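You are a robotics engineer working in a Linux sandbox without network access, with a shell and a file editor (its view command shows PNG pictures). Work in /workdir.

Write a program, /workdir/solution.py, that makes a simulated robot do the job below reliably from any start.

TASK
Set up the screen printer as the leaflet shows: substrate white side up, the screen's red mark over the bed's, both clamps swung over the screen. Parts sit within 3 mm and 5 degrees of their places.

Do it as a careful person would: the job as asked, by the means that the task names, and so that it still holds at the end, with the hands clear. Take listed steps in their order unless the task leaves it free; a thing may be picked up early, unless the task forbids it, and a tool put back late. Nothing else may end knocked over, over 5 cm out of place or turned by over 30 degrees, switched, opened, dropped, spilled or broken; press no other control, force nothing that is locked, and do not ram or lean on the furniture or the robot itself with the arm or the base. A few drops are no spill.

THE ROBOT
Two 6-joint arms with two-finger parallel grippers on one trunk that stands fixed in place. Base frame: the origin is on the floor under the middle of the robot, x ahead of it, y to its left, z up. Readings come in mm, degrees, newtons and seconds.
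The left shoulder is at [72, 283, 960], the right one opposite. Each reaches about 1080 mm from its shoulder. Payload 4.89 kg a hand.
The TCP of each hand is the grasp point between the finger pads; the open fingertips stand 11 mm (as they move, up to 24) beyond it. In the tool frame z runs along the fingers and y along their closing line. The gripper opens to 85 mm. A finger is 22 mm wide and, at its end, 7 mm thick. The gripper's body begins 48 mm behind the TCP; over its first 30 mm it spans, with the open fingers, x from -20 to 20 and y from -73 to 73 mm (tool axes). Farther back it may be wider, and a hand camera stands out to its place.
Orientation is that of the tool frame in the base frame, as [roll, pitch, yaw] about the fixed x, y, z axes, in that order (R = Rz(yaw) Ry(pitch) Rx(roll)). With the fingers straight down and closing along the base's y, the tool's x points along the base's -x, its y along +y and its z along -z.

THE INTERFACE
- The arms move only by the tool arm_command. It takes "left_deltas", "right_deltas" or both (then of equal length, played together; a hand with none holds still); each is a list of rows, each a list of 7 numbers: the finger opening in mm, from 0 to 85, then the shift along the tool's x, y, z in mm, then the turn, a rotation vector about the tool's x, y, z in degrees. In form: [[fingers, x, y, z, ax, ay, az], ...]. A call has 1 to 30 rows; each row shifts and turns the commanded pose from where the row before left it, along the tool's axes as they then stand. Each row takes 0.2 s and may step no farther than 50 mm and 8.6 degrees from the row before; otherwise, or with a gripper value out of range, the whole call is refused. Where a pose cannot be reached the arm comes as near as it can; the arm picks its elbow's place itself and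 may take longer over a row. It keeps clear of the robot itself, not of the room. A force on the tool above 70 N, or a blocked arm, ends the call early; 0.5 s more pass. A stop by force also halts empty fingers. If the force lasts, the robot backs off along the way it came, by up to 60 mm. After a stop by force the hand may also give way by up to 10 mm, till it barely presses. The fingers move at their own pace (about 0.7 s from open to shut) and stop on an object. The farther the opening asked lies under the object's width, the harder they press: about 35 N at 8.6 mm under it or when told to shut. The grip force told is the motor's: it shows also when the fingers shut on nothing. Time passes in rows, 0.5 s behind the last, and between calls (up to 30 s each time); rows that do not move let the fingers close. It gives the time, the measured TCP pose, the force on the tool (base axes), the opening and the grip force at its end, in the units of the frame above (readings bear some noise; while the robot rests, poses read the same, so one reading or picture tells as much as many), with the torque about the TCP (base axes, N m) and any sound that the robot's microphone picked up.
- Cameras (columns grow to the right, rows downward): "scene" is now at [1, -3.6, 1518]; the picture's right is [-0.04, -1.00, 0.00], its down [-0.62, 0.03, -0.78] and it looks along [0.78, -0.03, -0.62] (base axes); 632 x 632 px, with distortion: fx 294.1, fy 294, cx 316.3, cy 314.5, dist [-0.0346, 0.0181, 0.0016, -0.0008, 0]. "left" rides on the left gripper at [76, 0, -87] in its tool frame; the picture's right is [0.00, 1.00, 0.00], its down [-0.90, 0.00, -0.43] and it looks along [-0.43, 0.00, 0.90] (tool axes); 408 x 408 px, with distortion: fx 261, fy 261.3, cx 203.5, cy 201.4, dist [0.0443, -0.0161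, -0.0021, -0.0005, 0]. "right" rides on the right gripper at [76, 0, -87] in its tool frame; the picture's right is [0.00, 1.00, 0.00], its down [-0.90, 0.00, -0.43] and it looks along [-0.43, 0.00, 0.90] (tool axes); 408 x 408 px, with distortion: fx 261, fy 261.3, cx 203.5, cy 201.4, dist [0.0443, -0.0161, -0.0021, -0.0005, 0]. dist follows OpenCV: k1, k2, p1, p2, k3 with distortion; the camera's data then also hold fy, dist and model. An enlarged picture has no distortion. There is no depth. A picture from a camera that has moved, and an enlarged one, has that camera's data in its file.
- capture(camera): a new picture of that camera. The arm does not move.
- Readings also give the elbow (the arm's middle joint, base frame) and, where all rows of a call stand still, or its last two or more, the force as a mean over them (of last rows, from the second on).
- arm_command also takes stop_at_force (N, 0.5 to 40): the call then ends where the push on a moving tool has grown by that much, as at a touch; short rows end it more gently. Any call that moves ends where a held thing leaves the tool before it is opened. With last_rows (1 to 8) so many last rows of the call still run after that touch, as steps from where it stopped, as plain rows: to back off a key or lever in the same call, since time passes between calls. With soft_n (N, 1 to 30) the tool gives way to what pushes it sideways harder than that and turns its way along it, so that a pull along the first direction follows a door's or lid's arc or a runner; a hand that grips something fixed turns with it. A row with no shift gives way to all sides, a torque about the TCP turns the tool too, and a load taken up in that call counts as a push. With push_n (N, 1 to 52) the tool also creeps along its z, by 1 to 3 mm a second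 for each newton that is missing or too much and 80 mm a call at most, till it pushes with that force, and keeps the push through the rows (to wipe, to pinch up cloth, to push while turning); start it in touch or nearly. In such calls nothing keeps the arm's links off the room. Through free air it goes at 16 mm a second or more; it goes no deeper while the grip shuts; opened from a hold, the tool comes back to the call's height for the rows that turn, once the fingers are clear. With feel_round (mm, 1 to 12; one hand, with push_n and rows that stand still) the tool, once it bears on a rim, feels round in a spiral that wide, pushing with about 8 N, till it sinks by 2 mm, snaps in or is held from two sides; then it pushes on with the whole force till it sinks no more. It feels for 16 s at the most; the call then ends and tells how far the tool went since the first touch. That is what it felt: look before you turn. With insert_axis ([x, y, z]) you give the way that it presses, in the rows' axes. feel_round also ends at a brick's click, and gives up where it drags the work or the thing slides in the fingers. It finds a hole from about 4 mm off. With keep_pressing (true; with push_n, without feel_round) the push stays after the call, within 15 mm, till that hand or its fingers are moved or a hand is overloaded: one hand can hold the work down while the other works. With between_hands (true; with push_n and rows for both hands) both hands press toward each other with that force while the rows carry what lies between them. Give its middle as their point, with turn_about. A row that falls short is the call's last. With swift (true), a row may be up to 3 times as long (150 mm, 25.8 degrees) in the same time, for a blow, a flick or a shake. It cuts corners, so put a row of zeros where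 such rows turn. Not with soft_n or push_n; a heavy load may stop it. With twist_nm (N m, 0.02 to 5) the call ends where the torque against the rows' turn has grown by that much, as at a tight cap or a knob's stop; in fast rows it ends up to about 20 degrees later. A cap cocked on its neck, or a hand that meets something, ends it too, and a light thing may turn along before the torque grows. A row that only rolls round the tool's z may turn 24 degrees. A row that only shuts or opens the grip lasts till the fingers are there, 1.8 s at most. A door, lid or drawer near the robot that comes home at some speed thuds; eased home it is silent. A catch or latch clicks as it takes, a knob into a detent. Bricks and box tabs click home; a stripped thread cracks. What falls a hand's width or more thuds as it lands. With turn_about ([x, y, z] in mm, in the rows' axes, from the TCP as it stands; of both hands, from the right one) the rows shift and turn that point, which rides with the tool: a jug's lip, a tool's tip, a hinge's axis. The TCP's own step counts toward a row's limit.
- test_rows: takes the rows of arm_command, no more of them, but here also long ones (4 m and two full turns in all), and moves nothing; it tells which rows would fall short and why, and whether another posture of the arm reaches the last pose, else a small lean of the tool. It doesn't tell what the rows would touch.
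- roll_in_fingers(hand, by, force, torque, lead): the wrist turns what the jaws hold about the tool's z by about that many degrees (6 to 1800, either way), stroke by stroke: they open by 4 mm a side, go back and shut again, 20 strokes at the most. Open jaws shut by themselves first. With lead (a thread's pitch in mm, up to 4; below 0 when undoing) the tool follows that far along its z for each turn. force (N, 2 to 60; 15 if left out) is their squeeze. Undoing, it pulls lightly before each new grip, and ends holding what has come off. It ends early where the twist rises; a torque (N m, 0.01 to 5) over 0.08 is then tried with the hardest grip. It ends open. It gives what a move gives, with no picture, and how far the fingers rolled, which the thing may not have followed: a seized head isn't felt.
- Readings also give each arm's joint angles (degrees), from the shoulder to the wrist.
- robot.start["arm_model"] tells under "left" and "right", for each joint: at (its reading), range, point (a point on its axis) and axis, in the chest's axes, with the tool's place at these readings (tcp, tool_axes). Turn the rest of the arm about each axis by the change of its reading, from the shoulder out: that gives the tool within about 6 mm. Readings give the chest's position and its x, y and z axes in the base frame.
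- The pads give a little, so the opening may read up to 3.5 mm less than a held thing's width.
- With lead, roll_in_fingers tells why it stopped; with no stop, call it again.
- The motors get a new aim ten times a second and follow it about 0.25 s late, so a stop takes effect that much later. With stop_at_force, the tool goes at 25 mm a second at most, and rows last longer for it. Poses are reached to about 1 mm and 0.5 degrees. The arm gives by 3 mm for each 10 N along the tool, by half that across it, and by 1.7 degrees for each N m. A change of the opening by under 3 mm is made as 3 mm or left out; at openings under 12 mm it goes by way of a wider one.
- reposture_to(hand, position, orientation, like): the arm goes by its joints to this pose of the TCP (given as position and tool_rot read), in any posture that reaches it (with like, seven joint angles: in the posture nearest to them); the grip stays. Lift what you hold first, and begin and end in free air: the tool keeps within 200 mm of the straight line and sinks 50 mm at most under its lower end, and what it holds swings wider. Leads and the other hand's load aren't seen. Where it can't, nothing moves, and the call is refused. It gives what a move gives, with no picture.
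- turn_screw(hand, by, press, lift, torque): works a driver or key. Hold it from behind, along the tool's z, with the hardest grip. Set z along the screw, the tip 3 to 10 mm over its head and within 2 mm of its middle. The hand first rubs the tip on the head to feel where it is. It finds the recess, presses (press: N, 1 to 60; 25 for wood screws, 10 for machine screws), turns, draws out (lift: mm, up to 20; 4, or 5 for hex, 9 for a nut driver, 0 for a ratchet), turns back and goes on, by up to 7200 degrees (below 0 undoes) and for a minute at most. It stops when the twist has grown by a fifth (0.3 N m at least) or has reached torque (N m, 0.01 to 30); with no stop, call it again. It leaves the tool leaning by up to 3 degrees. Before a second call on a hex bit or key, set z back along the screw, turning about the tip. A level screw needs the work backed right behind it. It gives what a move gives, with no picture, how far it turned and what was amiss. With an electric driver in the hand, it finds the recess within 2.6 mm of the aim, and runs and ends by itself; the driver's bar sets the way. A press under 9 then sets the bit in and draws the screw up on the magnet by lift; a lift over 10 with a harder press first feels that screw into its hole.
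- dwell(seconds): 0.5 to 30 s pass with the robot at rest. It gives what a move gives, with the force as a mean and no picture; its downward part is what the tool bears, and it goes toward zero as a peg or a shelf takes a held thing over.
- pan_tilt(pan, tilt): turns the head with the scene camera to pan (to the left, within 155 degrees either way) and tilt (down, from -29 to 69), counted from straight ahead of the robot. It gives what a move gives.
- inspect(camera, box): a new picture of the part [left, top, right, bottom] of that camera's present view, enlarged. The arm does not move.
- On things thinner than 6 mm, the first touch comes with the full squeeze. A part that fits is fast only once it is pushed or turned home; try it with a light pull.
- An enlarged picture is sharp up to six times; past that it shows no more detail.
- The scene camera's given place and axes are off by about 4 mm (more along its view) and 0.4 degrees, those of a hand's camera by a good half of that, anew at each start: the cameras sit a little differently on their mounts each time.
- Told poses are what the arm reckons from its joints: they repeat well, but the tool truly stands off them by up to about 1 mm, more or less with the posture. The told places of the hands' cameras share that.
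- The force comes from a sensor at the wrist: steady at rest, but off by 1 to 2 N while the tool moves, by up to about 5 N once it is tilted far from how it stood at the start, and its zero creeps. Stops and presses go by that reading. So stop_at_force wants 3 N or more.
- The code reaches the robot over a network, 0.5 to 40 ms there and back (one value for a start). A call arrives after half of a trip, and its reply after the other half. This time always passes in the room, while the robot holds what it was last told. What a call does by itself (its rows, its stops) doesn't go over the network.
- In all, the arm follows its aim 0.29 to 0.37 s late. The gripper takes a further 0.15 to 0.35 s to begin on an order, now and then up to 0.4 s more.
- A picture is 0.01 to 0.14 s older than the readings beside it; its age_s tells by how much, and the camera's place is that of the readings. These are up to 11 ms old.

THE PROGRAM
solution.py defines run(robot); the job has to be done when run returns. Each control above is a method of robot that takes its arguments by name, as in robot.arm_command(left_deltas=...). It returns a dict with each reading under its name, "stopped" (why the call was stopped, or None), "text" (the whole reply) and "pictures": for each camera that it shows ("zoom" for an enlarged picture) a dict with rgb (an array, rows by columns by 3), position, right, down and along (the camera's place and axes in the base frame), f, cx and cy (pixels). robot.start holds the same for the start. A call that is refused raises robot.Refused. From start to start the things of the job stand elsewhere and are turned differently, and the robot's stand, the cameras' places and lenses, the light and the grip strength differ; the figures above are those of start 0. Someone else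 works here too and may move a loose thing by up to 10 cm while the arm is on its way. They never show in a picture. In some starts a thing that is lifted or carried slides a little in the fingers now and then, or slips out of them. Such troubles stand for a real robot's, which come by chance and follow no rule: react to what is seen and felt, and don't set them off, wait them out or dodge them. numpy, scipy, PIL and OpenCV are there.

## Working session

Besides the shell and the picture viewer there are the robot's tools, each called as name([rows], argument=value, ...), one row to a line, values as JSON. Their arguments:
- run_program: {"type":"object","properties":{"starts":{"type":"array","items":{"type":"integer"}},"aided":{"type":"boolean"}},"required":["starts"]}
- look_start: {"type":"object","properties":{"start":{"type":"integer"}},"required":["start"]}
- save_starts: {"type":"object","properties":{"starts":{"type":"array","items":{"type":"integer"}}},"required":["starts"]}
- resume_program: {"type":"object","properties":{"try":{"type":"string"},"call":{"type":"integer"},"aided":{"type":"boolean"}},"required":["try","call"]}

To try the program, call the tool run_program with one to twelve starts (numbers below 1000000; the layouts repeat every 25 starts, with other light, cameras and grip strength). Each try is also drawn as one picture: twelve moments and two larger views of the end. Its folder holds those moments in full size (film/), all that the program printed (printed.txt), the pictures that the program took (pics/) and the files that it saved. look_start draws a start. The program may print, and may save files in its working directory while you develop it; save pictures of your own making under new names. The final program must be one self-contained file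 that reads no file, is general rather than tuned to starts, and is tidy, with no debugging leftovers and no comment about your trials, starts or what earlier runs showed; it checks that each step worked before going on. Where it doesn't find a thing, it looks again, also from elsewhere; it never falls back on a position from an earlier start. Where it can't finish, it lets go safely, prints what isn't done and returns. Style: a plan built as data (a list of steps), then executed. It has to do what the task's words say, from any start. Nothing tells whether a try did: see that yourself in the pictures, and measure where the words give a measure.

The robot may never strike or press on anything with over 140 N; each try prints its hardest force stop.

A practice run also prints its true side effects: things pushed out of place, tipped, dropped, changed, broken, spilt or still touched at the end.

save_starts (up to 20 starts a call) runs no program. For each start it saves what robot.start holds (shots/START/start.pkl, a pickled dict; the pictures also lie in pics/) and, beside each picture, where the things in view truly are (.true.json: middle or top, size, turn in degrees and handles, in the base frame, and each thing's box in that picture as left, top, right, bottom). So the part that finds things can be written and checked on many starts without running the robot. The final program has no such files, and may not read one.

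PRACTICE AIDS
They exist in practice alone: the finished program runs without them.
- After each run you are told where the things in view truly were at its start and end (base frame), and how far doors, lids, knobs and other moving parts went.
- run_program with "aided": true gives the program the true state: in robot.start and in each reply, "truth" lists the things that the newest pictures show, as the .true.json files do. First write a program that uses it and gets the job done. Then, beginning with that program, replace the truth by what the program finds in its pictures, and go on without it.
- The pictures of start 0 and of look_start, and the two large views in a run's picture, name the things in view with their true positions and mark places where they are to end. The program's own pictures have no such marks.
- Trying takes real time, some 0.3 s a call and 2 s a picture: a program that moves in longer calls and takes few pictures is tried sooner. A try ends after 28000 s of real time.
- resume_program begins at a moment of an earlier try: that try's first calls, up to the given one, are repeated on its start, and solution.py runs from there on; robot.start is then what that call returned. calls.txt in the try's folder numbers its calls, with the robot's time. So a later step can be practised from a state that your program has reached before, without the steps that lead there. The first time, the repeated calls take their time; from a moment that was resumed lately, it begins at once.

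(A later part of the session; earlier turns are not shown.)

run_program(starts=[3,4,7,10,11])

```text
start 3: the program ran to its end; ended at 562 s after 286 calls; force stops 0; side effects: none; picture: runs/014_start3/film.png
truly, at the start (base frame, mm): vacuum nest middle [777.0, -210.0, 746.0], turned 115.0 degrees; blank substrate middle [753.0, -117.0, 745.0], turned -136.0 degrees; spacer middle [771.0, 196.0, 751.0], turned -124.0 degrees; spacer middle [745.0, 124.0, 751.0], turned -110.0 degrees; spacer middle [699.0, 331.0, 751.0], turned 48.0 degrees; spacer middle [779.0, 260.0, 751.0], turned 19.0 degrees; printing screen middle [932.0, 256.0, 747.0], turned -6.0 degrees; squeegee middle [732.0, 24.0, 756.0], turned -80.0 degrees; paste pot middle [933.0, -129.0, 758.0], turned -20.0 degrees; red probe middle [749.0, -334.0, 749.0], turned 0.0 degrees; left swing clamp middle [876.0, 142.0, 803.0], turned to 0.0 degrees (shut 0.0, open 90.0); right swing clamp middle [876.0, -42.0, 803.0], turned to 0.0 degrees (shut 0.0, open 90.0); red probe middle [749.0, -376.0, 749.0], turned 0.0 degrees; red probe middle [749.0, -418.0, 749.0], turned 0.0 degrees
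truly, at the end (base frame, mm): blank substrate middle [885.0, 49.0, 771.0], turned -90.0 degrees; spacer middle [939.0, -12.0, 767.0], turned -116.0 degrees; spacer middle [940.0, 112.0, 767.0], turned -116.0 degrees; spacer middle [831.0, -13.0, 767.0], turned 18.0 degrees; spacer middle [831.0, 112.0, 767.0], turned 35.0 degrees; printing screen middle [885.0, 50.0, 785.0], turned -90.0 degrees; squeegee middle [979.0, 70.0, 772.0], turned -90.0 degrees; paste pot middle [973.0, -42.0, 774.0], turned -35.0 degrees
truly, parts that move: left swing clamp turns from 0 (shut) to 90 (open) degrees: 0 at the start, 0 to 89.7 on the way, 89.7 at the end; right swing clamp turns from 0 (shut) to 90 (open) degrees: 0 at the start, 0 to 89.8 on the way, 89.8 at the end
sim 562s cpu 80s pics 87

start 4: the program ran to its end; ended at 127 s after 62 calls; force stops 0; side effects: none; picture: runs/014_start4/film.png
truly, at the start (base frame, mm): vacuum nest middle [1005.0, -36.0, 746.0], turned -85.0 degrees; blank substrate middle [703.0, -65.0, 745.0], turned -166.0 degrees; spacer middle [763.0, 162.0, 751.0], turned -176.0 degrees; spacer middle [739.0, 52.0, 751.0], turned 144.0 degrees; spacer middle [735.0, 272.0, 751.0], turned 22.0 degrees; spacer middle [702.0, 227.0, 751.0], turned 128.0 degrees; printing screen middle [876.0, 233.0, 747.0], turned -174.0 degrees; squeegee middle [753.0, -278.0, 756.0], turned -25.0 degrees; paste pot middle [824.0, -180.0, 758.0], turned -93.0 degrees; right swing clamp middle [826.0, -92.0, 803.0], turned to 0.0 degrees (shut 0.0, open 90.0); red probe middle [699.0, -384.0, 749.0], turned 0.0 degrees; left swing clamp middle [826.0, 92.0, 803.0], turned to 0.0 degrees (shut 0.0, open 90.0); red probe middle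 [699.0, -426.0, 749.0], turned 0.0 degrees
truly, at the end (base frame, mm): vacuum nest middle [1005.0, -36.0, 746.0], turned -85.0 degrees; blank substrate middle [703.0, -65.0, 745.0], turned -166.0 degrees; spacer middle [763.0, 162.0, 751.0], turned -176.0 degrees; spacer middle [739.0, 52.0, 751.0], turned 144.0 degrees; spacer middle [735.0, 272.0, 751.0], turned 22.0 degrees; spacer middle [702.0, 227.0, 751.0], turned 128.0 degrees; printing screen middle [876.0, 233.0, 747.0], turned -174.0 degrees; squeegee middle [753.0, -278.0, 756.0], turned -25.0 degrees; paste pot middle [824.0, -180.0, 758.0], turned -93.0 degrees
truly, parts that move: right swing clamp turns from 0 (shut) to 90 (open) degrees: 0 at the start, 0 to 0 on the way, 0 at the end; left swing clamp turns from 0 (shut) to 90 (open) degrees: 0 at the start, 0 to 0 on the way, 0 at the end
nest in the bed's frame: the fingers have no room at the vacuum nest
nest in the bed's frame: the vacuum nest cannot be gripped where it lies
nest in the bed's frame: the vacuum nest cannot be gripped where it lies
nest in the bed's frame: the vacuum nest cannot be gripped where it lies
nest in the bed's frame: the vacuum nest cannot be gripped where it lies
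nest in the bed's frame: the vacuum nest cannot be gripped where it lies
nest in the bed's frame: the vacuum nest cannot be gripped where it lies
nest in the bed's frame: the vacuum nest cannot be gripped where it lies
NOT done: nest in the bed's frame
NOT done: substrate in the nest
NOT done: spacer on pin 1
NOT done: spacer on pin 2
NOT done: spacer on pin 3
NOT done: spacer on pin 4
NOT done: screen on the pins
NOT done: left clamp over the screen
NOT done: right clamp over the screen
NOT done: squeegee in its slot
NOT done: paste pot in its ring
sim 117s cpu 47s pics 34

start 7: the program ran to its end; ended at 925 s after 447 calls; force stops 0; side effects: none; picture: runs/014_start7/film.png
truly, at the start (base frame, mm): vacuum nest middle [732.0, -183.0, 746.0], turned 97.0 degrees; blank substrate middle [654.0, -92.0, 745.0], turned 159.0 degrees; spacer middle [587.0, 170.0, 751.0], turned 72.0 degrees; spacer middle [648.0, 309.0, 751.0], turned 140.0 degrees; spacer middle [864.0, 283.0, 751.0], turned -103.0 degrees; spacer middle [925.0, -23.0, 751.0], turned 16.0 degrees; printing screen middle [756.0, 232.0, 747.0], turned 96.0 degrees; squeegee middle [647.0, 67.0, 756.0], turned 33.0 degrees; paste pot middle [878.0, -214.0, 758.0], turned -5.0 degrees; right swing clamp middle [776.0, -92.0, 803.0], turned to 0.0 degrees (shut 0.0, open 90.0); left swing clamp middle [776.0, 92.0, 803.0], turned to 0.0 degrees (shut 0.0, open 90.0); red probe middle [649.0, -384.0, 749.0], turned 0.0 degrees; red probe middle [649.0, -426.0, 749.0], turned 0.0 degrees
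truly, at the end (base frame, mm): vacuum nest middle [785.0, 0.0, 762.0], turned 90.0 degrees; blank substrate middle [785.0, -1.0, 771.0], turned -180.0 degrees; spacer middle [839.0, -62.0, 767.0], turned 43.0 degrees; spacer middle [731.0, 62.0, 767.0], turned 156.0 degrees; spacer middle [839.0, 62.0, 767.0], turned -120.0 degrees; spacer middle [731.0, -63.0, 767.0], turned 16.0 degrees; printing screen middle [785.0, -1.0, 785.0], turned -90.0 degrees; squeegee middle [653.0, -234.0, 747.0], turned -120.0 degrees; paste pot middle [878.0, -214.0, 758.0], turned -5.0 degrees; red probe middle [649.0, -510.0, 749.0], turned 0.0 degrees; red probe middle [649.0, -468.0, 749.0], turned 0.0 degrees; thumb nut middle [660.0, -572.0, 747.0], turned -90.0 degrees; red probe middle [649.0, -426.0, 749.0], turned 0.0 degrees; red probe middle [649.0, -384.0, 749.0], turned 0.0 degrees; needle guard middle [660.0, -660.0, 753.0], turned -90.0 degrees
truly, parts that move: right swing clamp turns from 0 (shut) to 90 (open) degrees: 0 at the start, 0 to 89.4 on the way, 89.4 at the end; left swing clamp turns from 0 (shut) to 90 (open) degrees: 0 at the start, 0 to 89.5 on the way, 89.5 at the end
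squeegee in its slot: the squeegee has shifted too far in the fingers
squeegee in its slot: the squeegee has shifted too far in the fingers
squeegee in its slot: stopped in row 9 (right hand): the held thing left the tool; the commanded pose is now the measured one
squeegee in its slot: the squeegee has shifted too far in the fingers
squeegee in its slot: the squeegee has shifted too far in the fingers
NOT done: squeegee in its slot
NOT done: paste pot in its ring
sim 925s cpu 127s pics 135

start 10: the program ran to its end; ended at 705 s after 341 calls; force stops 0; side effects: none; picture: runs/014_start10/film.png
truly, at the start (base frame, mm): vacuum nest middle [856.0, -272.0, 746.0], turned -12.0 degrees; blank substrate middle [768.0, -383.0, 745.0], turned 10.0 degrees; spacer middle [683.0, -78.0, 751.0], turned 109.0 degrees; spacer middle [716.0, 71.0, 751.0], turned -30.0 degrees; spacer middle [697.0, 123.0, 751.0], turned 14.0 degrees; spacer middle [747.0, -87.0, 751.0], turned 32.0 degrees; printing screen middle [898.0, 130.0, 747.0], turned 165.0 degrees; squeegee middle [689.0, -253.0, 756.0], turned 120.0 degrees; paste pot middle [898.0, -397.0, 758.0], turned 89.0 degrees; right swing clamp middle [825.0, -192.0, 803.0], turned to 0.0 degrees (shut 0.0, open 90.0); red probe middle [699.0, -484.0, 749.0], turned 0.0 degrees; left swing clamp middle [826.0, -8.0, 803.0], turned to 0.0 degrees (shut 0.0, open 90.0); red probe middle [699.0, -526.0, 749.0], turned 0.0 degrees
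truly, at the end (base frame, mm): vacuum nest middle [835.0, -100.0, 762.0], turned -90.0 degrees; spacer middle [781.0, -38.0, 767.0], turned 114.0 degrees; spacer middle [889.0, -163.0, 767.0], turned -45.0 degrees; spacer middle [889.0, -38.0, 767.0], turned -16.0 degrees; spacer middle [781.0, -162.0, 767.0], turned 17.0 degrees; printing screen middle [836.0, -100.0, 785.0], turned -90.0 degrees; squeegee middle [929.0, -81.0, 772.0], turned 90.0 degrees; paste pot middle [922.0, -193.0, 774.0], turned 103.0 degrees
truly, parts that move: right swing clamp turns from 0 (shut) to 90 (open) degrees: 0 at the start, 0 to 90 on the way, 90 at the end; left swing clamp turns from 0 (shut) to 90 (open) degrees: 0 at the start, 0 to 89.5 on the way, 89.5 at the end
squeegee in its slot: the squeegee has shifted too far in the fingers
sim 705s cpu 111s pics 103

start 11: the program ran to its end; ended at 1025 s after 482 calls; force stops 0; side effects: none; picture: runs/014_start11/film.png
truly, at the start (base frame, mm): vacuum nest middle [777.0, -307.0, 746.0], turned 119.0 degrees; blank substrate middle [940.0, -273.0, 745.0], turned -81.0 degrees; spacer middle [758.0, 245.0, 751.0], turned -173.0 degrees; spacer middle [690.0, 47.0, 751.0], turned -1.0 degrees; spacer middle [744.0, -13.0, 751.0], turned -32.0 degrees; spacer middle [740.0, 202.0, 751.0], turned 60.0 degrees; printing screen middle [865.0, 170.0, 747.0], turned -83.0 degrees; squeegee middle [665.0, -234.0, 756.0], turned 117.0 degrees; paste pot middle [697.0, -139.0, 758.0], turned -25.0 degrees; left swing clamp middle [826.0, 42.0, 803.0], turned to 0.0 degrees (shut 0.0, open 90.0); right swing clamp middle [826.0, -142.0, 803.0], turned to 0.0 degrees (shut 0.0, open 90.0); red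 probe middle [699.0, -434.0, 749.0], turned 0.0 degrees; red probe middle [699.0, -476.0, 749.0], turned 0.0 degrees
truly, at the end (base frame, mm): spacer middle [781.0, 12.0, 767.0], turned -159.0 degrees; spacer middle [889.0, 11.0, 767.0], turned -17.0 degrees; spacer middle [781.0, -112.0, 767.0], turned -50.0 degrees; spacer middle [889.0, -112.0, 767.0], turned 30.0 degrees; printing screen middle [836.0, -50.0, 785.0], turned -90.0 degrees; squeegee middle [929.0, -31.0, 772.0], turned -90.0 degrees; paste pot middle [922.0, -143.0, 774.0], turned -40.0 degrees
truly, parts that move: left swing clamp turns from 0 (shut) to 90 (open) degrees: 0 at the start, 0 to 90 on the way, 90 at the end; right swing clamp turns from 0 (shut) to 90 (open) degrees: 0 at the start, 0 to 89.4 on the way, 89.4 at the end
squeegee in its slot: the squeegee has shifted too far in the fingers
squeegee in its slot: the squeegee has shifted too far in the fingers
squeegee in its slot: the squeegee has shifted too far in the fingers
squeegee in its slot: the squeegee has shifted too far in the fingers
sim 1025s cpu 152s pics 145
```

```bash
cd /workdir && ls && ls dev dev/src runs && wc -l dev/src/*.py
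```

```text
dev
pics
runs
shots
solution.py
start0
dev:
ba.py
build.sh
c6.npy
crop.py
cs.pkl
dcam.py
drop.py
e1.py
e2.py
e3.py
e4.py
good_v1.py
h.py
hs.py
m.png
m2.png
m3.png
meas.py
meas2.py
meas3.py
mont.py
mounts.py
ov.py
ov0.png
ov1.png
paint.py
plan0.py
plan1.py
show.py
sol.py
src
src_v1
stat.py
t1.py
t2.py
t3.py
th.py
tl.py
tv.py
xlib.py

dev/src:
10_geometry.py
20_models.py
30_vision.py
35_tumbled.py
40_arm.py
50_bench.py
60_planner.py
70_handling.py
80_job.py

runs:
002_start0
003_start1
004_start6
005_start6
006_start0
006_start1
006_start2
006_start3
006_start4
006_start5
007_start5
008_start5
009_start5
010_start5
011_start5
012_start5
013_start0
013_start1
013_start10
013_start11
013_start2
013_start6
013_start7
013_start8
013_start9
014_start10
014_start11
014_start3
014_start4
014_start7
  128 dev/src/10_geometry.py
  159 dev/src/20_models.py
  208 dev/src/30_vision.py
  122 dev/src/35_tumbled.py
  161 dev/src/40_arm.py
  284 dev/src/50_bench.py
  136 dev/src/60_planner.py
  158 dev/src/70_handling.py
  135 dev/src/80_job.py
 1491 total
```

```bash
cd /workdir && cat dev/src/00* dev/src/10_geometry.py dev/src/20_models.py 2>/dev/null
```

```text
"""Sets up the screen printer as its leaflet shows.

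The job is a list of steps (PLAN). Things are found by matching their edges in
the pictures; a part is measured once more in the fingers, lowered by feel, and
looked at in its place before the next step begins. Units: mm, degrees, newtons.
"""
from dataclasses import dataclass, field
from functools import lru_cache
from itertools import chain, islice, product

import cv2
import numpy as np
from scipy.spatial.transform import Rotation


# ---------------------------------------------------------------- geometry

UP = np.array([0.0, 0.0, 1.0])


def frame(position=(0, 0, 0), yaw=0.0, lean=0.0):
    """A 4x4 pose: turned about z, then its x axis raised by `lean`."""
    c, s = np.cos(np.radians(yaw)), np.sin(np.radians(yaw))
    a, b = np.cos(np.radians(lean)), np.sin(np.radians(lean))
    return np.array([[c * a, -s, -c * b, position[0]],
                     [s * a, c, -s * b, position[1]],
                     [b, 0, a, position[2]],
                     [0, 0, 0, 1.0]])


def nudge(change):
    """The pose made of a shift change[:3] and a rotation vector change[3:]."""
    pose = frame(change[:3])
    pose[:3, :3] = cv2.Rodrigues(np.radians(np.array(change[3:6], float)))[0]
    return pose


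def change_of(pose):
    """The inverse of `nudge`."""
    return np.r_[pose[:3, 3], Rotation.from_matrix(pose[:3, :3]).as_rotvec(degrees=True)]


def inverse(pose):
    return np.linalg.inv(pose)


def apply(pose, points):
    return np.asarray(points, float) @ pose[:3, :3].T + pose[:3, 3]


def raised(pose, height):
    return frame((0, 0, height)) @ pose


def drawn_back(hand, height):
    """A hand lifted as steeply as it can be without a shift along its closing line."""
    return frame(height * unit(UP - hand[2, 1] * hand[:3, 1])) @ hand


def heading(pose):
    return np.degrees(np.arctan2(-pose[0, 1], pose[1, 1]))


def slant(pose):
    return np.degrees(np.arccos(np.clip(pose[2, 2], -1, 1)))


def twist(a, b):
    """The angle between two poses."""
    return np.linalg.norm(change_of(inverse(a) @ b)[3:])


def apart(a, b):
    """Horizontal distance between two poses."""
    return np.linalg.norm(a[:2, 3] - b[:2, 3])


def wrap(angle, period=360.0):
    return (angle + period / 2) % period - period / 2


def dot(a, b):
    return (a * b).sum(-1)


def unit(vectors):
    return vectors / (np.linalg.norm(vectors, axis=-1, keepdims=True) + 1e-9)


def block(length, width, bottom, top, at=(0, 0), corner=0.0):
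    """An upright solid: centre, half sizes and corner radius."""
    return [*at, (bottom + top) / 2, length / 2, width / 2, (top - bottom) / 2, corner]


def post(radius, bottom, top, at=(0, 0)):
    return block(2 * radius, 2 * radius, bottom, top, at, radius)


def distance(points, bodies):
    """Signed distance of points to the nearest of the bodies, each (pose, solids)."""
    points = np.asarray(points, float)
    nearest = np.full(points.shape[:-1], 1e3)
    for pose, solids in bodies:
        x, y, z = np.moveaxis((points - pose[:3, 3]) @ pose[:3, :3], -1, 0)
        for cx, cy, cz, hx, hy, hz, corner in solids:
            dx, dy = abs(x - cx) - hx + corner, abs(y - cy) - hy + corner
            side = np.hypot(dx.clip(0), dy.clip(0)) + np.maximum(dx, dy).clip(max=0) - corner
            top = abs(z - cz) - hz
            gap = np.hypot(side.clip(0), top.clip(0)) + np.maximum(side, top).clip(max=0)
            nearest = np.minimum(nearest, gap)
    return nearest


def skin(solids):
    """Points spread over the surfaces of solids."""
    points = []
    for solid in solids:
        centre, half, corner = np.array(solid[:3]), np.array(solid[3:6]), solid[6]
        spacing = np.clip(half.max() / 2.5, 5.5, 16)
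        axes = [np.linspace(-h, h, int(np.ceil(2 * h / spacing)) + 1) for h in half]
        grid = np.stack(np.meshgrid(*axes), -1).reshape(-1, 3)
        grid = grid[np.isclose(abs(grid), half).any(1)]
        if corner:
            grid[:, :2] /= (np.linalg.norm(grid[:, :2], axis=1, keepdims=True) / corner).clip(1)
        points.append(grid + centre)
    return np.vstack(points)


# ------------------------------------------------------ what the things are

# How the inside of an edge differs from its outside, as weights on log R, G, B.
ANY, LIGHT, DARK = (0, 0, 0), (.5, .5, .5), (-.5, -.5, -.5)
RED, GREEN, BLUE, WARM = (1, -1, 0), (-1, 1, 0), (-1, 0, 1), (1, 0, -1)


@dataclass
class Edge:
    """A level outline: points, outward normals, and the tone inside it."""
    points: np.ndarray
    normals: np.ndarray
    tone: tuple


def outline(flat, normals, z, tone, places):
    points = np.vstack([np.c_[flat + place, np.full(len(flat), z)] for place in places])
    normals = np.tile(np.c_[normals, np.zeros(len(flat))], (len(places), 1))
    return Edge(points, normals, tone)


def rectangle(length, width, z, tone, places=((0, 0),), spacing=3.0):
    flat, normals = [], []
    for normal, reach, side in (((1, 0), length, width), ((0, 1), width, length)):
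        span = max(side / 2 - 1.5, 0)
        for along in np.linspace(-span, span, max(int(side / spacing), 7)):
            for outward in (np.array(normal), -np.array(normal)):
                flat.append(outward * reach / 2 + along * np.array(normal[::-1]))
                normals.append(outward)
    return outline(np.array(flat), np.array(normals), z, tone, places)


def circle(radius, z, tone, places=((0, 0),), count=24):
    angles = np.linspace(0, 2 * np.pi, count, endpoint=False)
    normals = np.c_[np.cos(angles), np.sin(angles)]
    return outline(normals * radius, normals, z, tone, places)


@dataclass
class Paint:
    """Points inside a coloured part, and how strong its tone is at the least."""
    points: np.ndarray
    tone: tuple
    least: float


@dataclass(frozen=True)
class Hold:
    """A way to pinch a thing: fingers at `at`, closing across the `yaws`."""
    width: float
    low: float                  # height of the fingertips
    top: float                  # the pads bear up to this height
    yaws: tuple
    play: float = 6.0           # how far to either side of `at` the fingers may sit
    at: tuple = (0, 0)
    cost: float = 0.0


@dataclass(eq=False)
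class Model:
    """A thing's shape, from the middle of its underside."""
    name: str
    solids: list
    edges: list
    symmetry: float = 360.0     # 0: round
    holds: list = field(default_factory=list)
    marks: list = None          # the sharpest edges, if they differ from `edges`
    paint: Paint = None
    prints: list = ()           # outlines on upper faces that are no edges of the solids
    rests: tuple = ()           # how it can lie: turned by a yaw, then tipped by an angle

    def __post_init__(self):
        self.marks = self.marks or self.edges
        self.skin = skin(self.solids)
        self.radius = np.linalg.norm(self.skin[:, :2], axis=1).max()
        self.height = self.skin[:, 2].max()
        self.middle = UP * self.height / 2


AROUND, ALONG, ACROSS = tuple(range(0, 360, 15)), (0, 180), (90, 270)
PINS = ((54, 62), (54, -62), (-54, 62), (-54, -62))
PIVOTS = {'left': (0, 92), 'right': (0, -92)}
SLOT, RING = (94, 20), (88, -92)
NEST_HOLES = [(x, y) for x in (-12, 0, 12) for y in (-12, 0, 12)]
BED_THICKNESS = 16.0            # the bed's frame lies in its top, at the nest's middle

BED = Model(
    'printer bed',
    [block(188, 236, -BED_THICKNESS, 0, (19, 0)), block(20, 86, 0, 6, SLOT), post(21, 0, 6, RING)]
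    + [post(3, 0, 35, pin) for pin in PINS] + [post(8, 0, 37, pivot) for pivot in PIVOTS.values()],
    [rectangle(187, 236, 0, GREEN, [(19.5, 0)], 8), rectangle(8, 40, 0, RED, [(-69, 0)]),
     rectangle(57.5, 81.5, 2, ANY, spacing=6), rectangle(17.5, 83.5, 6, ANY, [SLOT], 6),
     circle(20, 6, ANY, [RING])],
    marks=[circle(2, 35, LIGHT, PINS, 16), circle(3.9, 0, ANY, count=16),
           rectangle(8.4, 40, 0, RED, [(-69, 0)], 2),
           circle(4.4, 0, ANY, [(-63, 108), (-63, -108)], 12)])
TABLE = Model('table', [block(900, 1200, -30, 0)], [])
LEAFLET = Model(
    'leaflet',
    [block(200, 450, 15 * step, 15 * step + 15, (100 + 5.4 * step, 0)) for step in range(18)],
    [outline(np.c_[np.zeros(70), np.linspace(-208, 208, 70)], np.tile((-1, 0), (70, 1)), 0,
             (0, .5, 1), [(-1, 0)])])
CLAMP = Model(
    'swing clamp',
    [block(46, 14, 37, 43, (-11, 0)), block(40, 8, 43, 61, (-8, 0))],
    [rectangle(39, 7.5, 60.3, ANY, [(-8, 0)], 2)],
    holds=[Hold(8, 47, 61, ALONG, at=(-8, 0))])
NEST = Model(
    'vacuum nest',
    [block(78, 54, 0, 10)] + [block(48, 2.5, 10, 13, (0, y)) for y in (-22.75, 22.75)]
    + [block(2.5, 48, 10, 13, (x, 0)) for x in (-22.75, 22.75)],
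    [rectangle(77, 53, 10, LIGHT), rectangle(43, 43, 10, LIGHT), rectangle(48, 48, 10, DARK),
     circle(1.15, 10, DARK, NEST_HOLES, 8)],
    180, [Hold(54, 4, 10, ALONG, 20), Hold(78, 4, 10, ACROSS, 12, cost=6)],
    [rectangle(77, 53, 10, ANY), circle(1.15, 10, DARK, NEST_HOLES, 8)],
    rests=((0, 0), (0, 0), (0, 180), (0, 90), (90, 90)))
SUBSTRATE = Model(
    'substrate',
    [block(42, 42, 0, 10)],
    [rectangle(38, 38, 10.5, LIGHT, spacing=2), rectangle(41.5, 41.5, 9.5, ANY)],
    90, [Hold(42, 4, 10, ALONG + ACROSS, 10)],
    [rectangle(38, 38, 10.5, LIGHT, spacing=1.5)],
    prints=[rectangle(38, 38, 10.5, ANY, spacing=1.5)], rests=((0, 0), (0, 180), (0, 90)))
SPACER = Model(
    'spacer',
    [post(8, 0, 22)],
    [circle(7.55, 22, LIGHT, count=36), circle(3.75, 22, DARK)],
    0, [Hold(16, 8, 22, AROUND)],
    paint=Paint(np.vstack([circle(5.7, z, ANY, count=12).points for z in (5, 12, 19)]), WARM, 0.6),
    prints=[circle(3.75, 22, ANY, count=36)], rests=((0, 0), (0, 90), (0, 90)))
SCREEN = Model(
    'screen',
    [block(16, 140, 0, 14, (x, 0)) for x in (-54, 54)]
    + [block(92, 16, 0, 14, (0, y)) for y in (-62, 62)] + [block(92, 108, 0, 1)],
    [rectangle(123.4, 139.2, 14, ANY, spacing=8), rectangle(92, 108, 14, ANY, spacing=8),
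     rectangle(12, 40, 14, RED, [(-54, 0)]), rectangle(72, 80, 1.3, BLUE, spacing=5)],
    360, [Hold(16, 4, 14, ACROSS, 24, (x, 0)) for x in (-54, 54)]
    + [Hold(16, 4, 14, ALONG, 20, (0, y), 3) for y in (-62, 62)],
    [rectangle(123.4, 139.2, 14, ANY, spacing=6), rectangle(92, 108, 14, ANY, spacing=6),
     rectangle(12, 40, 14, RED, [(-54, 0)]), rectangle(72, 80, 1.3, BLUE),
     circle(3.75, 14, DARK, PINS, 16)],
    prints=[rectangle(12, 40, 14, ANY, [(-54, 0)], 2), rectangle(72, 80, 1.3, ANY, spacing=5)],
    rests=((0, 0), (0, 0), (0, 0), (0, 180)))
SQUEEGEE = Model(
    'squeegee',
    [block(80, 14, 0, 20), block(72, 6, 20, 32)],
    [rectangle(72, 6, 32, ANY), rectangle(72, 6, 20, WARM), rectangle(79, 13.5, 20, LIGHT)],
    180, [Hold(14, 8, 20, ALONG, 16), Hold(80, 8, 20, ACROSS, cost=10)],
    paint=Paint(np.array([(x, 0, z) for x in range(-33, 34, 6) for z in (22, 26, 30)]), RED, 0.27),
    rests=((0, 0), (90, 90), (90, 90)))
POT = Model(
    'paste pot',
    [post(18, 0, 27), post(19, 27, 37)],
    [circle(18.5, 36.7, ANY, count=48)],
    0, [Hold(38, 20, 37, AROUND)],
    paint=Paint(np.vstack([circle(14, z, ANY, count=12).points for z in (28, 33)]), BLUE, 0.35),
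    rests=((0, 0), (0, 90), (0, 90), (0, 180)))
```

```bash
cd /workdir && cat dev/src/30_vision.py dev/src/35_tumbled.py
```

```text
# ------------------------------------------------------------------ vision

BEVEL = 0.55                    # a bevelled edge may show this far from its model


def camera_pose(picture):
    pose = frame(picture['position'])
    axes = np.array([picture['right'], picture['down'], picture['along']]).T
    pose[:3, :3] = Rotation.from_matrix(axes).as_matrix()
    return pose


class View:
    """An undistorted picture and the pose of its camera (x right, y down, z along)."""

    def __init__(self, picture, pose):
        self.pose = pose
        self.f, self.centre = picture['f'], np.array([picture['cx'], picture['cy']])
        self.rgb = cv2.GaussianBlur(picture['rgb'].astype(np.float32), (0, 0), 0.7)
        self.size = len(self.rgb)
        self.gripper = []

    def local(self, points):
        return (points - self.pose[:3, 3]) @ self.pose[:3, :3]

    def pixels(self, local):
        return local[..., :2] / local[..., 2:].clip(1) * self.f + self.centre

    def project(self, points):
        return self.pixels(self.local(points))

    def shows(self, pixels, margin=3):
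        return ((pixels > margin) & (pixels < self.size - 1 - margin)).all(-1)

    def sample(self, pixels):
        return cv2.remap(self.rgb, pixels.astype(np.float32), None, cv2.INTER_LINEAR,
                         borderMode=cv2.BORDER_REPLICATE)

    def in_sight(self, points, bodies):
        """Which points lie in the picture, hidden neither by bodies nor by the gripper."""
        steps = np.r_[1.5:12:1.5, 12:70:3, 70:220:5]
        rays = points[:, None] + unit(self.pose[:3, 3] - points)[:, None] * steps[:, None]
        ahead = self.local(rays)[..., 2] > 30
        hidden = (distance(rays, bodies) < -0.4) | (distance(rays, self.gripper) < 1.5)
        return self.shows(self.project(points)) & ~(hidden & ahead).any(1)


def zoom(robot, camera, lens, pose, point, radius):
    """Takes an enlarged picture of a ball round a point, with a camera that stands at pose."""
    local, size = apply(inverse(pose), point), len(lens['rgb'])
    half = np.clip(lens['f'] * radius * np.linalg.norm(local) / local[2] ** 2, size / 12, size / 2)
    middle = (local[:2] / local[2] * lens['f'] + (lens['cx'], lens['cy'])).clip(half, size - half)
    box = [int(edge) for edge in (*(middle - half), *(middle + half))]
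    return View(robot.inspect(camera=camera, box=box)['pictures']['zoom'], pose)


def edge_fields(view, grid, z, tone, cell):
    """Two maps of edge direction in the level plane at z, with contrast evened out."""
    pixels = view.project(np.dstack([grid, np.full(grid.shape[:2], z)]))
    logs = cv2.GaussianBlur(np.log(view.sample(pixels) + 12), (0, 0), 0.7)
    gx, gy = np.gradient(logs, axis=(0, 1))
    if tone == ANY:
        xx, yy, xy = (gx * gx).mean(2), (gy * gy).mean(2), (gx * gy).mean(2)
        fields = np.dstack([xx - yy, 2 * xy]) / (xx + yy + 0.035 ** 2)[..., None]
    else:
        fields = -np.dstack([gx @ tone, gy @ tone])
        fields /= np.sqrt((fields ** 2).sum(2, keepdims=True) + 0.05 ** 2)
    fields = (fields * view.shows(pixels)[..., None]).astype(np.float32)
    return cv2.GaussianBlur(fields, (0, 0), 0.4 * cell)[::cell, ::cell]


def propose(view, model, centre, extent, count, yaws=None):
    """The likeliest upright poses of a model within `extent` (x, y) of `centre`."""
    cell = int(np.clip(round(model.radius / 25), 1, 4))
    rim = int(model.radius / cell) + 2
    xs, ys = (centre[i] + np.arange(-e, e + 1.0)
              for i, e in enumerate((np.ceil(np.array(extent) / cell) + rim) * cell))
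    grid = np.stack(np.meshgrid(xs, ys, indexing='ij'), -1)
    fields = [edge_fields(view, grid, centre[2] + edge.points[0, 2], edge.tone, cell)
              for edge in model.edges]
    if yaws is None:
        yaws = np.arange(0, model.symmetry or 1, 4.0)
    scores = np.zeros((len(yaws),) + fields[0].shape[:2], np.float32)
    for score, yaw in zip(scores, yaws):
        turn = frame(yaw=yaw)
        for edge, maps in zip(model.edges, fields):
            i, j = (np.round(apply(turn, edge.points)[:, :2] / cell).astype(int) + rim).T
            nx, ny = apply(turn, edge.normals)[:, :2].T
            weights = (nx * nx - ny * ny, 2 * nx * ny) if edge.tone == ANY else (nx, ny)
            for k in range(2):
                kernel = np.zeros((2 * rim + 1, 2 * rim + 1), np.float32)
                np.add.at(kernel, (i, j), weights[k])
                score += cv2.filter2D(maps[..., k], -1, kernel)
    scores = scores[:, rim:-rim, rim:-rim]
    best, turned = scores.max(0), scores.argmax(0)
    spots = grid[::cell, ::cell][rim:-rim, rim:-rim]
    poses = []
    for _ in range(count):
        peak = np.unravel_index(best.argmax(), best.shape)
        if best[peak] <= 0:
            break
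        poses.append(frame((*spots[peak], centre[2]), yaws[turned[peak]]))
        best[np.linalg.norm(spots - spots[peak], axis=2) < max(8, model.radius / 4)] = 0
    return poses


class Matcher:
    """Finds the visible edges of a model in a view, near where a pose puts them."""

    def __init__(self, view, model, edges, pose, bodies=()):
        points = np.vstack([edge.points for edge in edges])
        normals = np.vstack([edge.normals for edge in edges])
        tones = np.vstack([np.tile(edge.tone, (len(edge.points), 1)) for edge in edges])
        seen = view.in_sight(apply(pose, points), [(pose, model.solids), *bodies])
        self.view, self.share = view, seen.mean()
        self.points, self.normals, self.tones = points[seen], normals[seen], tones[seen]

    def match(self, pose, reach):
        """Looks for each edge point up to `reach` mm to either side."""
        view, world = self.view, apply(pose, self.points)
        pixels = view.project(world)
        ahead = apply(pose, self.points + 0.1 * np.cross([0, 0, 1], self.normals))
        along = unit(view.project(ahead) - pixels)
        across = along[:, ::-1] * [1, -1]
        outward = view.project(apply(pose, self.points + 0.1 * self.normals)) - pixels
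        across *= np.where((outward * across).sum(1) < 0, -1, 1)[:, None]
        self.scale = view.f / view.local(world)[:, 2].clip(20)
        slopes = np.linspace(-1, 1, 33)
        offsets = slopes * (reach * self.scale[:, None] + 1)
        line = pixels[:, None] + offsets[..., None] * across[:, None]
        inner, outer = (sum(view.sample(line + (side * across + k * along)[:, None])
                            for k in (-1, 0, 1)) / 3 for side in (-0.9, 0.9))
        contrast = np.log(inner + 12) - np.log(outer + 12)
        fitting = (contrast * self.tones[:, None]).sum(2) >= 0.015 * self.tones.any(1)[:, None]
        strength = np.linalg.norm(inner - outer, axis=2)
        peak = np.zeros_like(fitting)
        peak[:, 1:-1] = (strength[:, 1:-1] >= strength[:, :-2]) & (strength[:, 1:-1] > strength[:, 2:])
        merit = strength * (1 - 0.5 * slopes ** 2) * (peak & fitting)
        rows, best = np.arange(len(pixels)), merit.argmax(1)
        self.found = (merit[rows, best] > 6) & (np.linalg.norm(contrast[rows, best], axis=1) > 0.09)
        self.target, self.across = line[rows, best], across

    def misses(self, pose, camera=None):
        """How far (mm) the edges found lie from the model's."""
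        camera = self.view.pose if camera is None else camera
        pixels = self.view.pixels(apply(inverse(camera) @ pose, self.points))
        return (((pixels - self.target) * self.across).sum(1) / self.scale)[self.found]

    def quality(self, pose):
        """The share of the visible edge points that the picture bears out."""
        allowed = (0.25 + 0.5 / self.scale).clip(BEVEL)[self.found]
        return (abs(self.misses(pose)) < allowed).sum() / len(self.points)


def solve(misses, x, spread, noise):
    """Robust least squares; `spread` tells how far each unknown may lie from zero."""
    spread = np.asarray(spread, float)
    free = np.flatnonzero(spread)
    x = x.copy()
    for _ in range(3):
        now = misses(x)
        slope = np.array([(misses(x + 0.01 * np.eye(len(x))[i]) - now) / 0.01 for i in free])
        weights = 1 / (1 + (now / noise) ** 2) / (3 * noise) ** 2
        normal = (slope * weights) @ slope.T + np.diag(spread[free] ** -2)
        x[free] -= np.linalg.solve(normal, (slope * weights) @ now + x[free] / spread[free] ** 2)
    return x


def fit(view, model, edges, pose, spread, reaches, bodies=(), axes=None):
    """Moves a pose, along its own or the given axes, onto the edges. Gives pose and quality."""
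    matcher = Matcher(view, model, edges, pose, bodies)
    if matcher.share < 0.2:
        return pose, 0.0
    axes = pose if axes is None else axes
    rest, x = inverse(axes) @ pose, np.zeros(6)
    for reach in reaches:
        matcher.match(axes @ nudge(x) @ rest, reach)
        x = solve(lambda y: matcher.misses(axes @ nudge(y) @ rest), x, spread, reach / 4)
    pose = axes @ nudge(x) @ rest
    return pose, matcher.quality(pose) * min(1.0, matcher.share / 0.35)


def painted(view, model, pose):
    """Whether the picture shows the model's colour where the pose puts it."""
    if model.paint is None:
        return True
    colours = view.sample(view.project(apply(pose, model.paint.points))[None])[0]
    return np.percentile(np.log(colours + 12) @ model.paint.tone, 75) > model.paint.least


def refit(view, model, pose, bodies=(), loose=0.0):
    """Fits a thing that stands upright near pose; its height may be `loose` mm off."""
    spread = (20, 20, loose, loose / 3, loose / 3, 20 if model.symmetry else 0)
    pose, quality = fit(view, model, model.edges, pose, spread, (3.0, 1.5, 1.0), bodies)
    return pose, quality * painted(view, model, pose)


def detect(view, model, centre, extent, count=4, bodies=(), yaws=None, loose=0.0):
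    """Upright poses of a model in a view with their qualities, the best first."""
    found = [refit(view, model, pose, bodies, loose)
             for pose in propose(view, model, centre, extent, count, yaws)]
    return sorted(found, key=lambda sighting: -sighting[1])


def best_of(sightings):
    return max(sightings, key=lambda sighting: sighting[1], default=(None, 0.0))



# ------------------------------------------- parts that lie any which way

DIRECTIONS = np.arange(0, 180, 15)


@lru_cache(maxsize=None)
def ridges(model):
    """Points on all edges of a model: place, direction, both faces' normals, and sharpness."""
    rows, axes, spacing = [], np.eye(3), model.radius / 6
    for solid in model.solids:
        centre, half = np.array(solid[:3]), np.array(solid[3:6])
        if solid[6]:
            for angle in np.arange(0, 360, 15):
                left, out, right = (frame(yaw=angle + k)[:3, 0] for k in (-7.5, 0, 7.5))
                rim = centre + half * out
                rows += [(rim + half * end, np.cross(UP, out), out, end, 1) for end in (UP, -UP)]
                rows += [(rim + half * UP * k, UP, left, right, 0)
                         for k in np.linspace(-0.8, 0.8, int(half[2] / 2))]
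            continue
        for i, first, second in product(range(3), (-1, 1), (-1, 1)):
            along, a, b = axes[i], first * axes[i - 1], second * axes[i - 2]
            count = int(2 * half[i] / spacing)
            rows += [(centre + half * (a + b + along * ((2 * k + 1) / count - 1)), along, a, b, 1)
                     for k in range(count)]
    outside = [(frame(), model.solids)]
    rows = [row for row in rows
            if min(distance(row[0] + np.array([row[2] - row[3] / 4, row[3] - row[2] / 4]), outside)) > 0.4]
    for edge in model.prints:
        rows += [(point, np.cross(UP, normal), UP, UP, 1)
                 for point, normal in zip(edge.points[::3], edge.normals[::3])]
    return [np.array(column, np.float32) for column in zip(*rows)]


class EdgeMap:
    """How far each pixel of a view lies from the next edge, for each direction of edges."""

    def __init__(self, view):
        logs = cv2.GaussianBlur(np.log(view.rgb + 12), (0, 0), 1.0)
        gy, gx = np.gradient(logs, axis=(0, 1))
        channel = (gx ** 2 + gy ** 2).argmax(2)[..., None]
        gx, gy = (1000 * np.take_along_axis(g, channel, 2)[..., 0] for g in (gx, gy))
        edges = cv2.Canny(gx.astype(np.int16), gy.astype(np.int16), 18, 36, L2gradient=True) > 0
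        runs = np.degrees(np.arctan2(gy, gx)) + 90
        self.view, self.gaps = view, np.stack([
            cv2.distanceTransform(np.uint8(~edges | (abs(wrap(runs - way, 180)) > 16)), cv2.DIST_L2, 3)
            for way in DIRECTIONS])

    def support(self, model, poses, slack):
        """For each pose, how many of its edge points are borne out, and how many should show."""
        points, ways, first, second, sharp = ridges(model)
        local = (inverse(self.view.pose) @ poses).astype(np.float32)
        x, y, z = np.moveaxis(local[:, :3, :3] @ points.T + local[:, :3, 3:], 1, 0)
        dx, dy, dz = np.moveaxis(local[:, :3, :3] @ ways.T, 1, 0)
        eye = -np.einsum('nij,ni->nj', local[:, :3, :3], local[:, :3, 3])
        a, b = (eye @ normals.T > dot(points, normals) for normals in (first, second))
        dx, dy = dx - dz * x / z, dy - dz * y / z
        shown = np.where(sharp, a | b, a ^ b) * np.hypot(dx, dy).clip(max=1)
        way = np.rint(np.degrees(np.arctan2(dy, dx)) / 15).astype(int) % len(DIRECTIONS)
        column, row = (np.rint(k / z * self.view.f + centre).astype(int).clip(0, self.view.size - 1)
                       for k, centre in zip((x, y), self.view.centre))
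        gap = self.gaps[way, row, column] * z / self.view.f
        return dot(shown, 1 / (1 + (gap / slack) ** 2)), shown.sum(1)


def jolted(model, poses, spread, random):
    """Poses shifted and turned at random about the model's middle, along the base's axes."""
    change = random.normal(size=(len(poses), 6)) * spread * random.uniform(0.2, 1, (len(poses), 1))
    turn = Rotation.from_rotvec(change[:, 3:], degrees=True).as_matrix()
    moved = poses.copy()
    moved[:, :3, :3] = turn @ poses[:, :3, :3]
    moved[:, :3, 3] += change[:, :3] + (poses - moved)[:, :3, :3] @ model.middle
    return moved


def climb(views, model, poses, freedom, coarse):
    """Lets guesses wander onto the edges in all views; gives the best one and its quality."""
    maps, random = [EdgeMap(view) for view in views], np.random.default_rng(0)

    def merit(guesses, slack):
        found, shown = sum(np.array(edges.support(model, guesses, slack)) for edges in maps)
        return found - 0.4 * shown, found / shown

    count = 400
    for slack in np.geomspace(coarse, 0.6, 30):
        poses = poses[np.argsort(-merit(poses, slack)[0])[:count]]
        spread = slack * np.array(freedom) * np.repeat([1, 60 / model.radius], 3)
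        tries = np.concatenate([poses] + [jolted(model, poses, spread, random) for _ in range(10)])
        best = merit(tries, slack)[0].reshape(11, -1).argmax(0)
        poses = tries.reshape(11, -1, 4, 4)[best, np.arange(len(poses))]
        count = int(count * 0.93)
    merits, qualities = merit(poses, 0.8)
    return poses[merits.argmax()], qualities[merits.argmax()]


def resting(model, axes, tip):
    """The pose of a part over the origin when it lies tipped about the y of `axes`."""
    turned = frame(lean=tip) @ inverse(axes)
    x, _, z = apply(turned, model.skin).T
    return frame((-(x.min() + x.max()) / 2, 0, -z.min())) @ turned


def find_tumbled(views, model, foot, eye, floors):
    """The pose of a part that the eye sees in front of `foot`, however it lies."""
    random, count = np.random.default_rng(0), 12000
    turns = np.array([resting(model, frame(yaw=yaw), tip) for yaw, tip in model.rests])
    poses = turns[random.integers(len(turns), size=count)]
    middles = poses[:, :3, :3] @ model.middle + poses[:, :3, 3]
    propped = random.random(count) < 0.5
    heights = random.choice(floors, count) + middles[:, 2] + propped * random.uniform(0, 25, count)
    spots = foot + (eye - foot) * (heights / (eye - foot)[2])[:, None]
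    spots[:, :2] += random.normal(size=(count, 2)) * (3 + model.radius / 8)
    tilts = random.normal(size=(count, 3)) * (14, 14, 0) * propped[:, None]
    spins = random.uniform(0, 360, (count, 1)) * UP
    turned = Rotation.from_rotvec(tilts, degrees=True) * Rotation.from_rotvec(spins, degrees=True)
    poses[:, :3, :3] = turned.as_matrix() @ poses[:, :3, :3]
    poses[:, :3, 3] = spots - poses[:, :3, :3] @ model.middle
    pose, quality = climb(views, model, poses, np.ones(6), 1.5 + model.radius / 20)
    if not model.symmetry:
        pose = pose @ frame(yaw=np.degrees(np.arctan2(pose[2, 1], pose[2, 0])))
    return pose, quality
```

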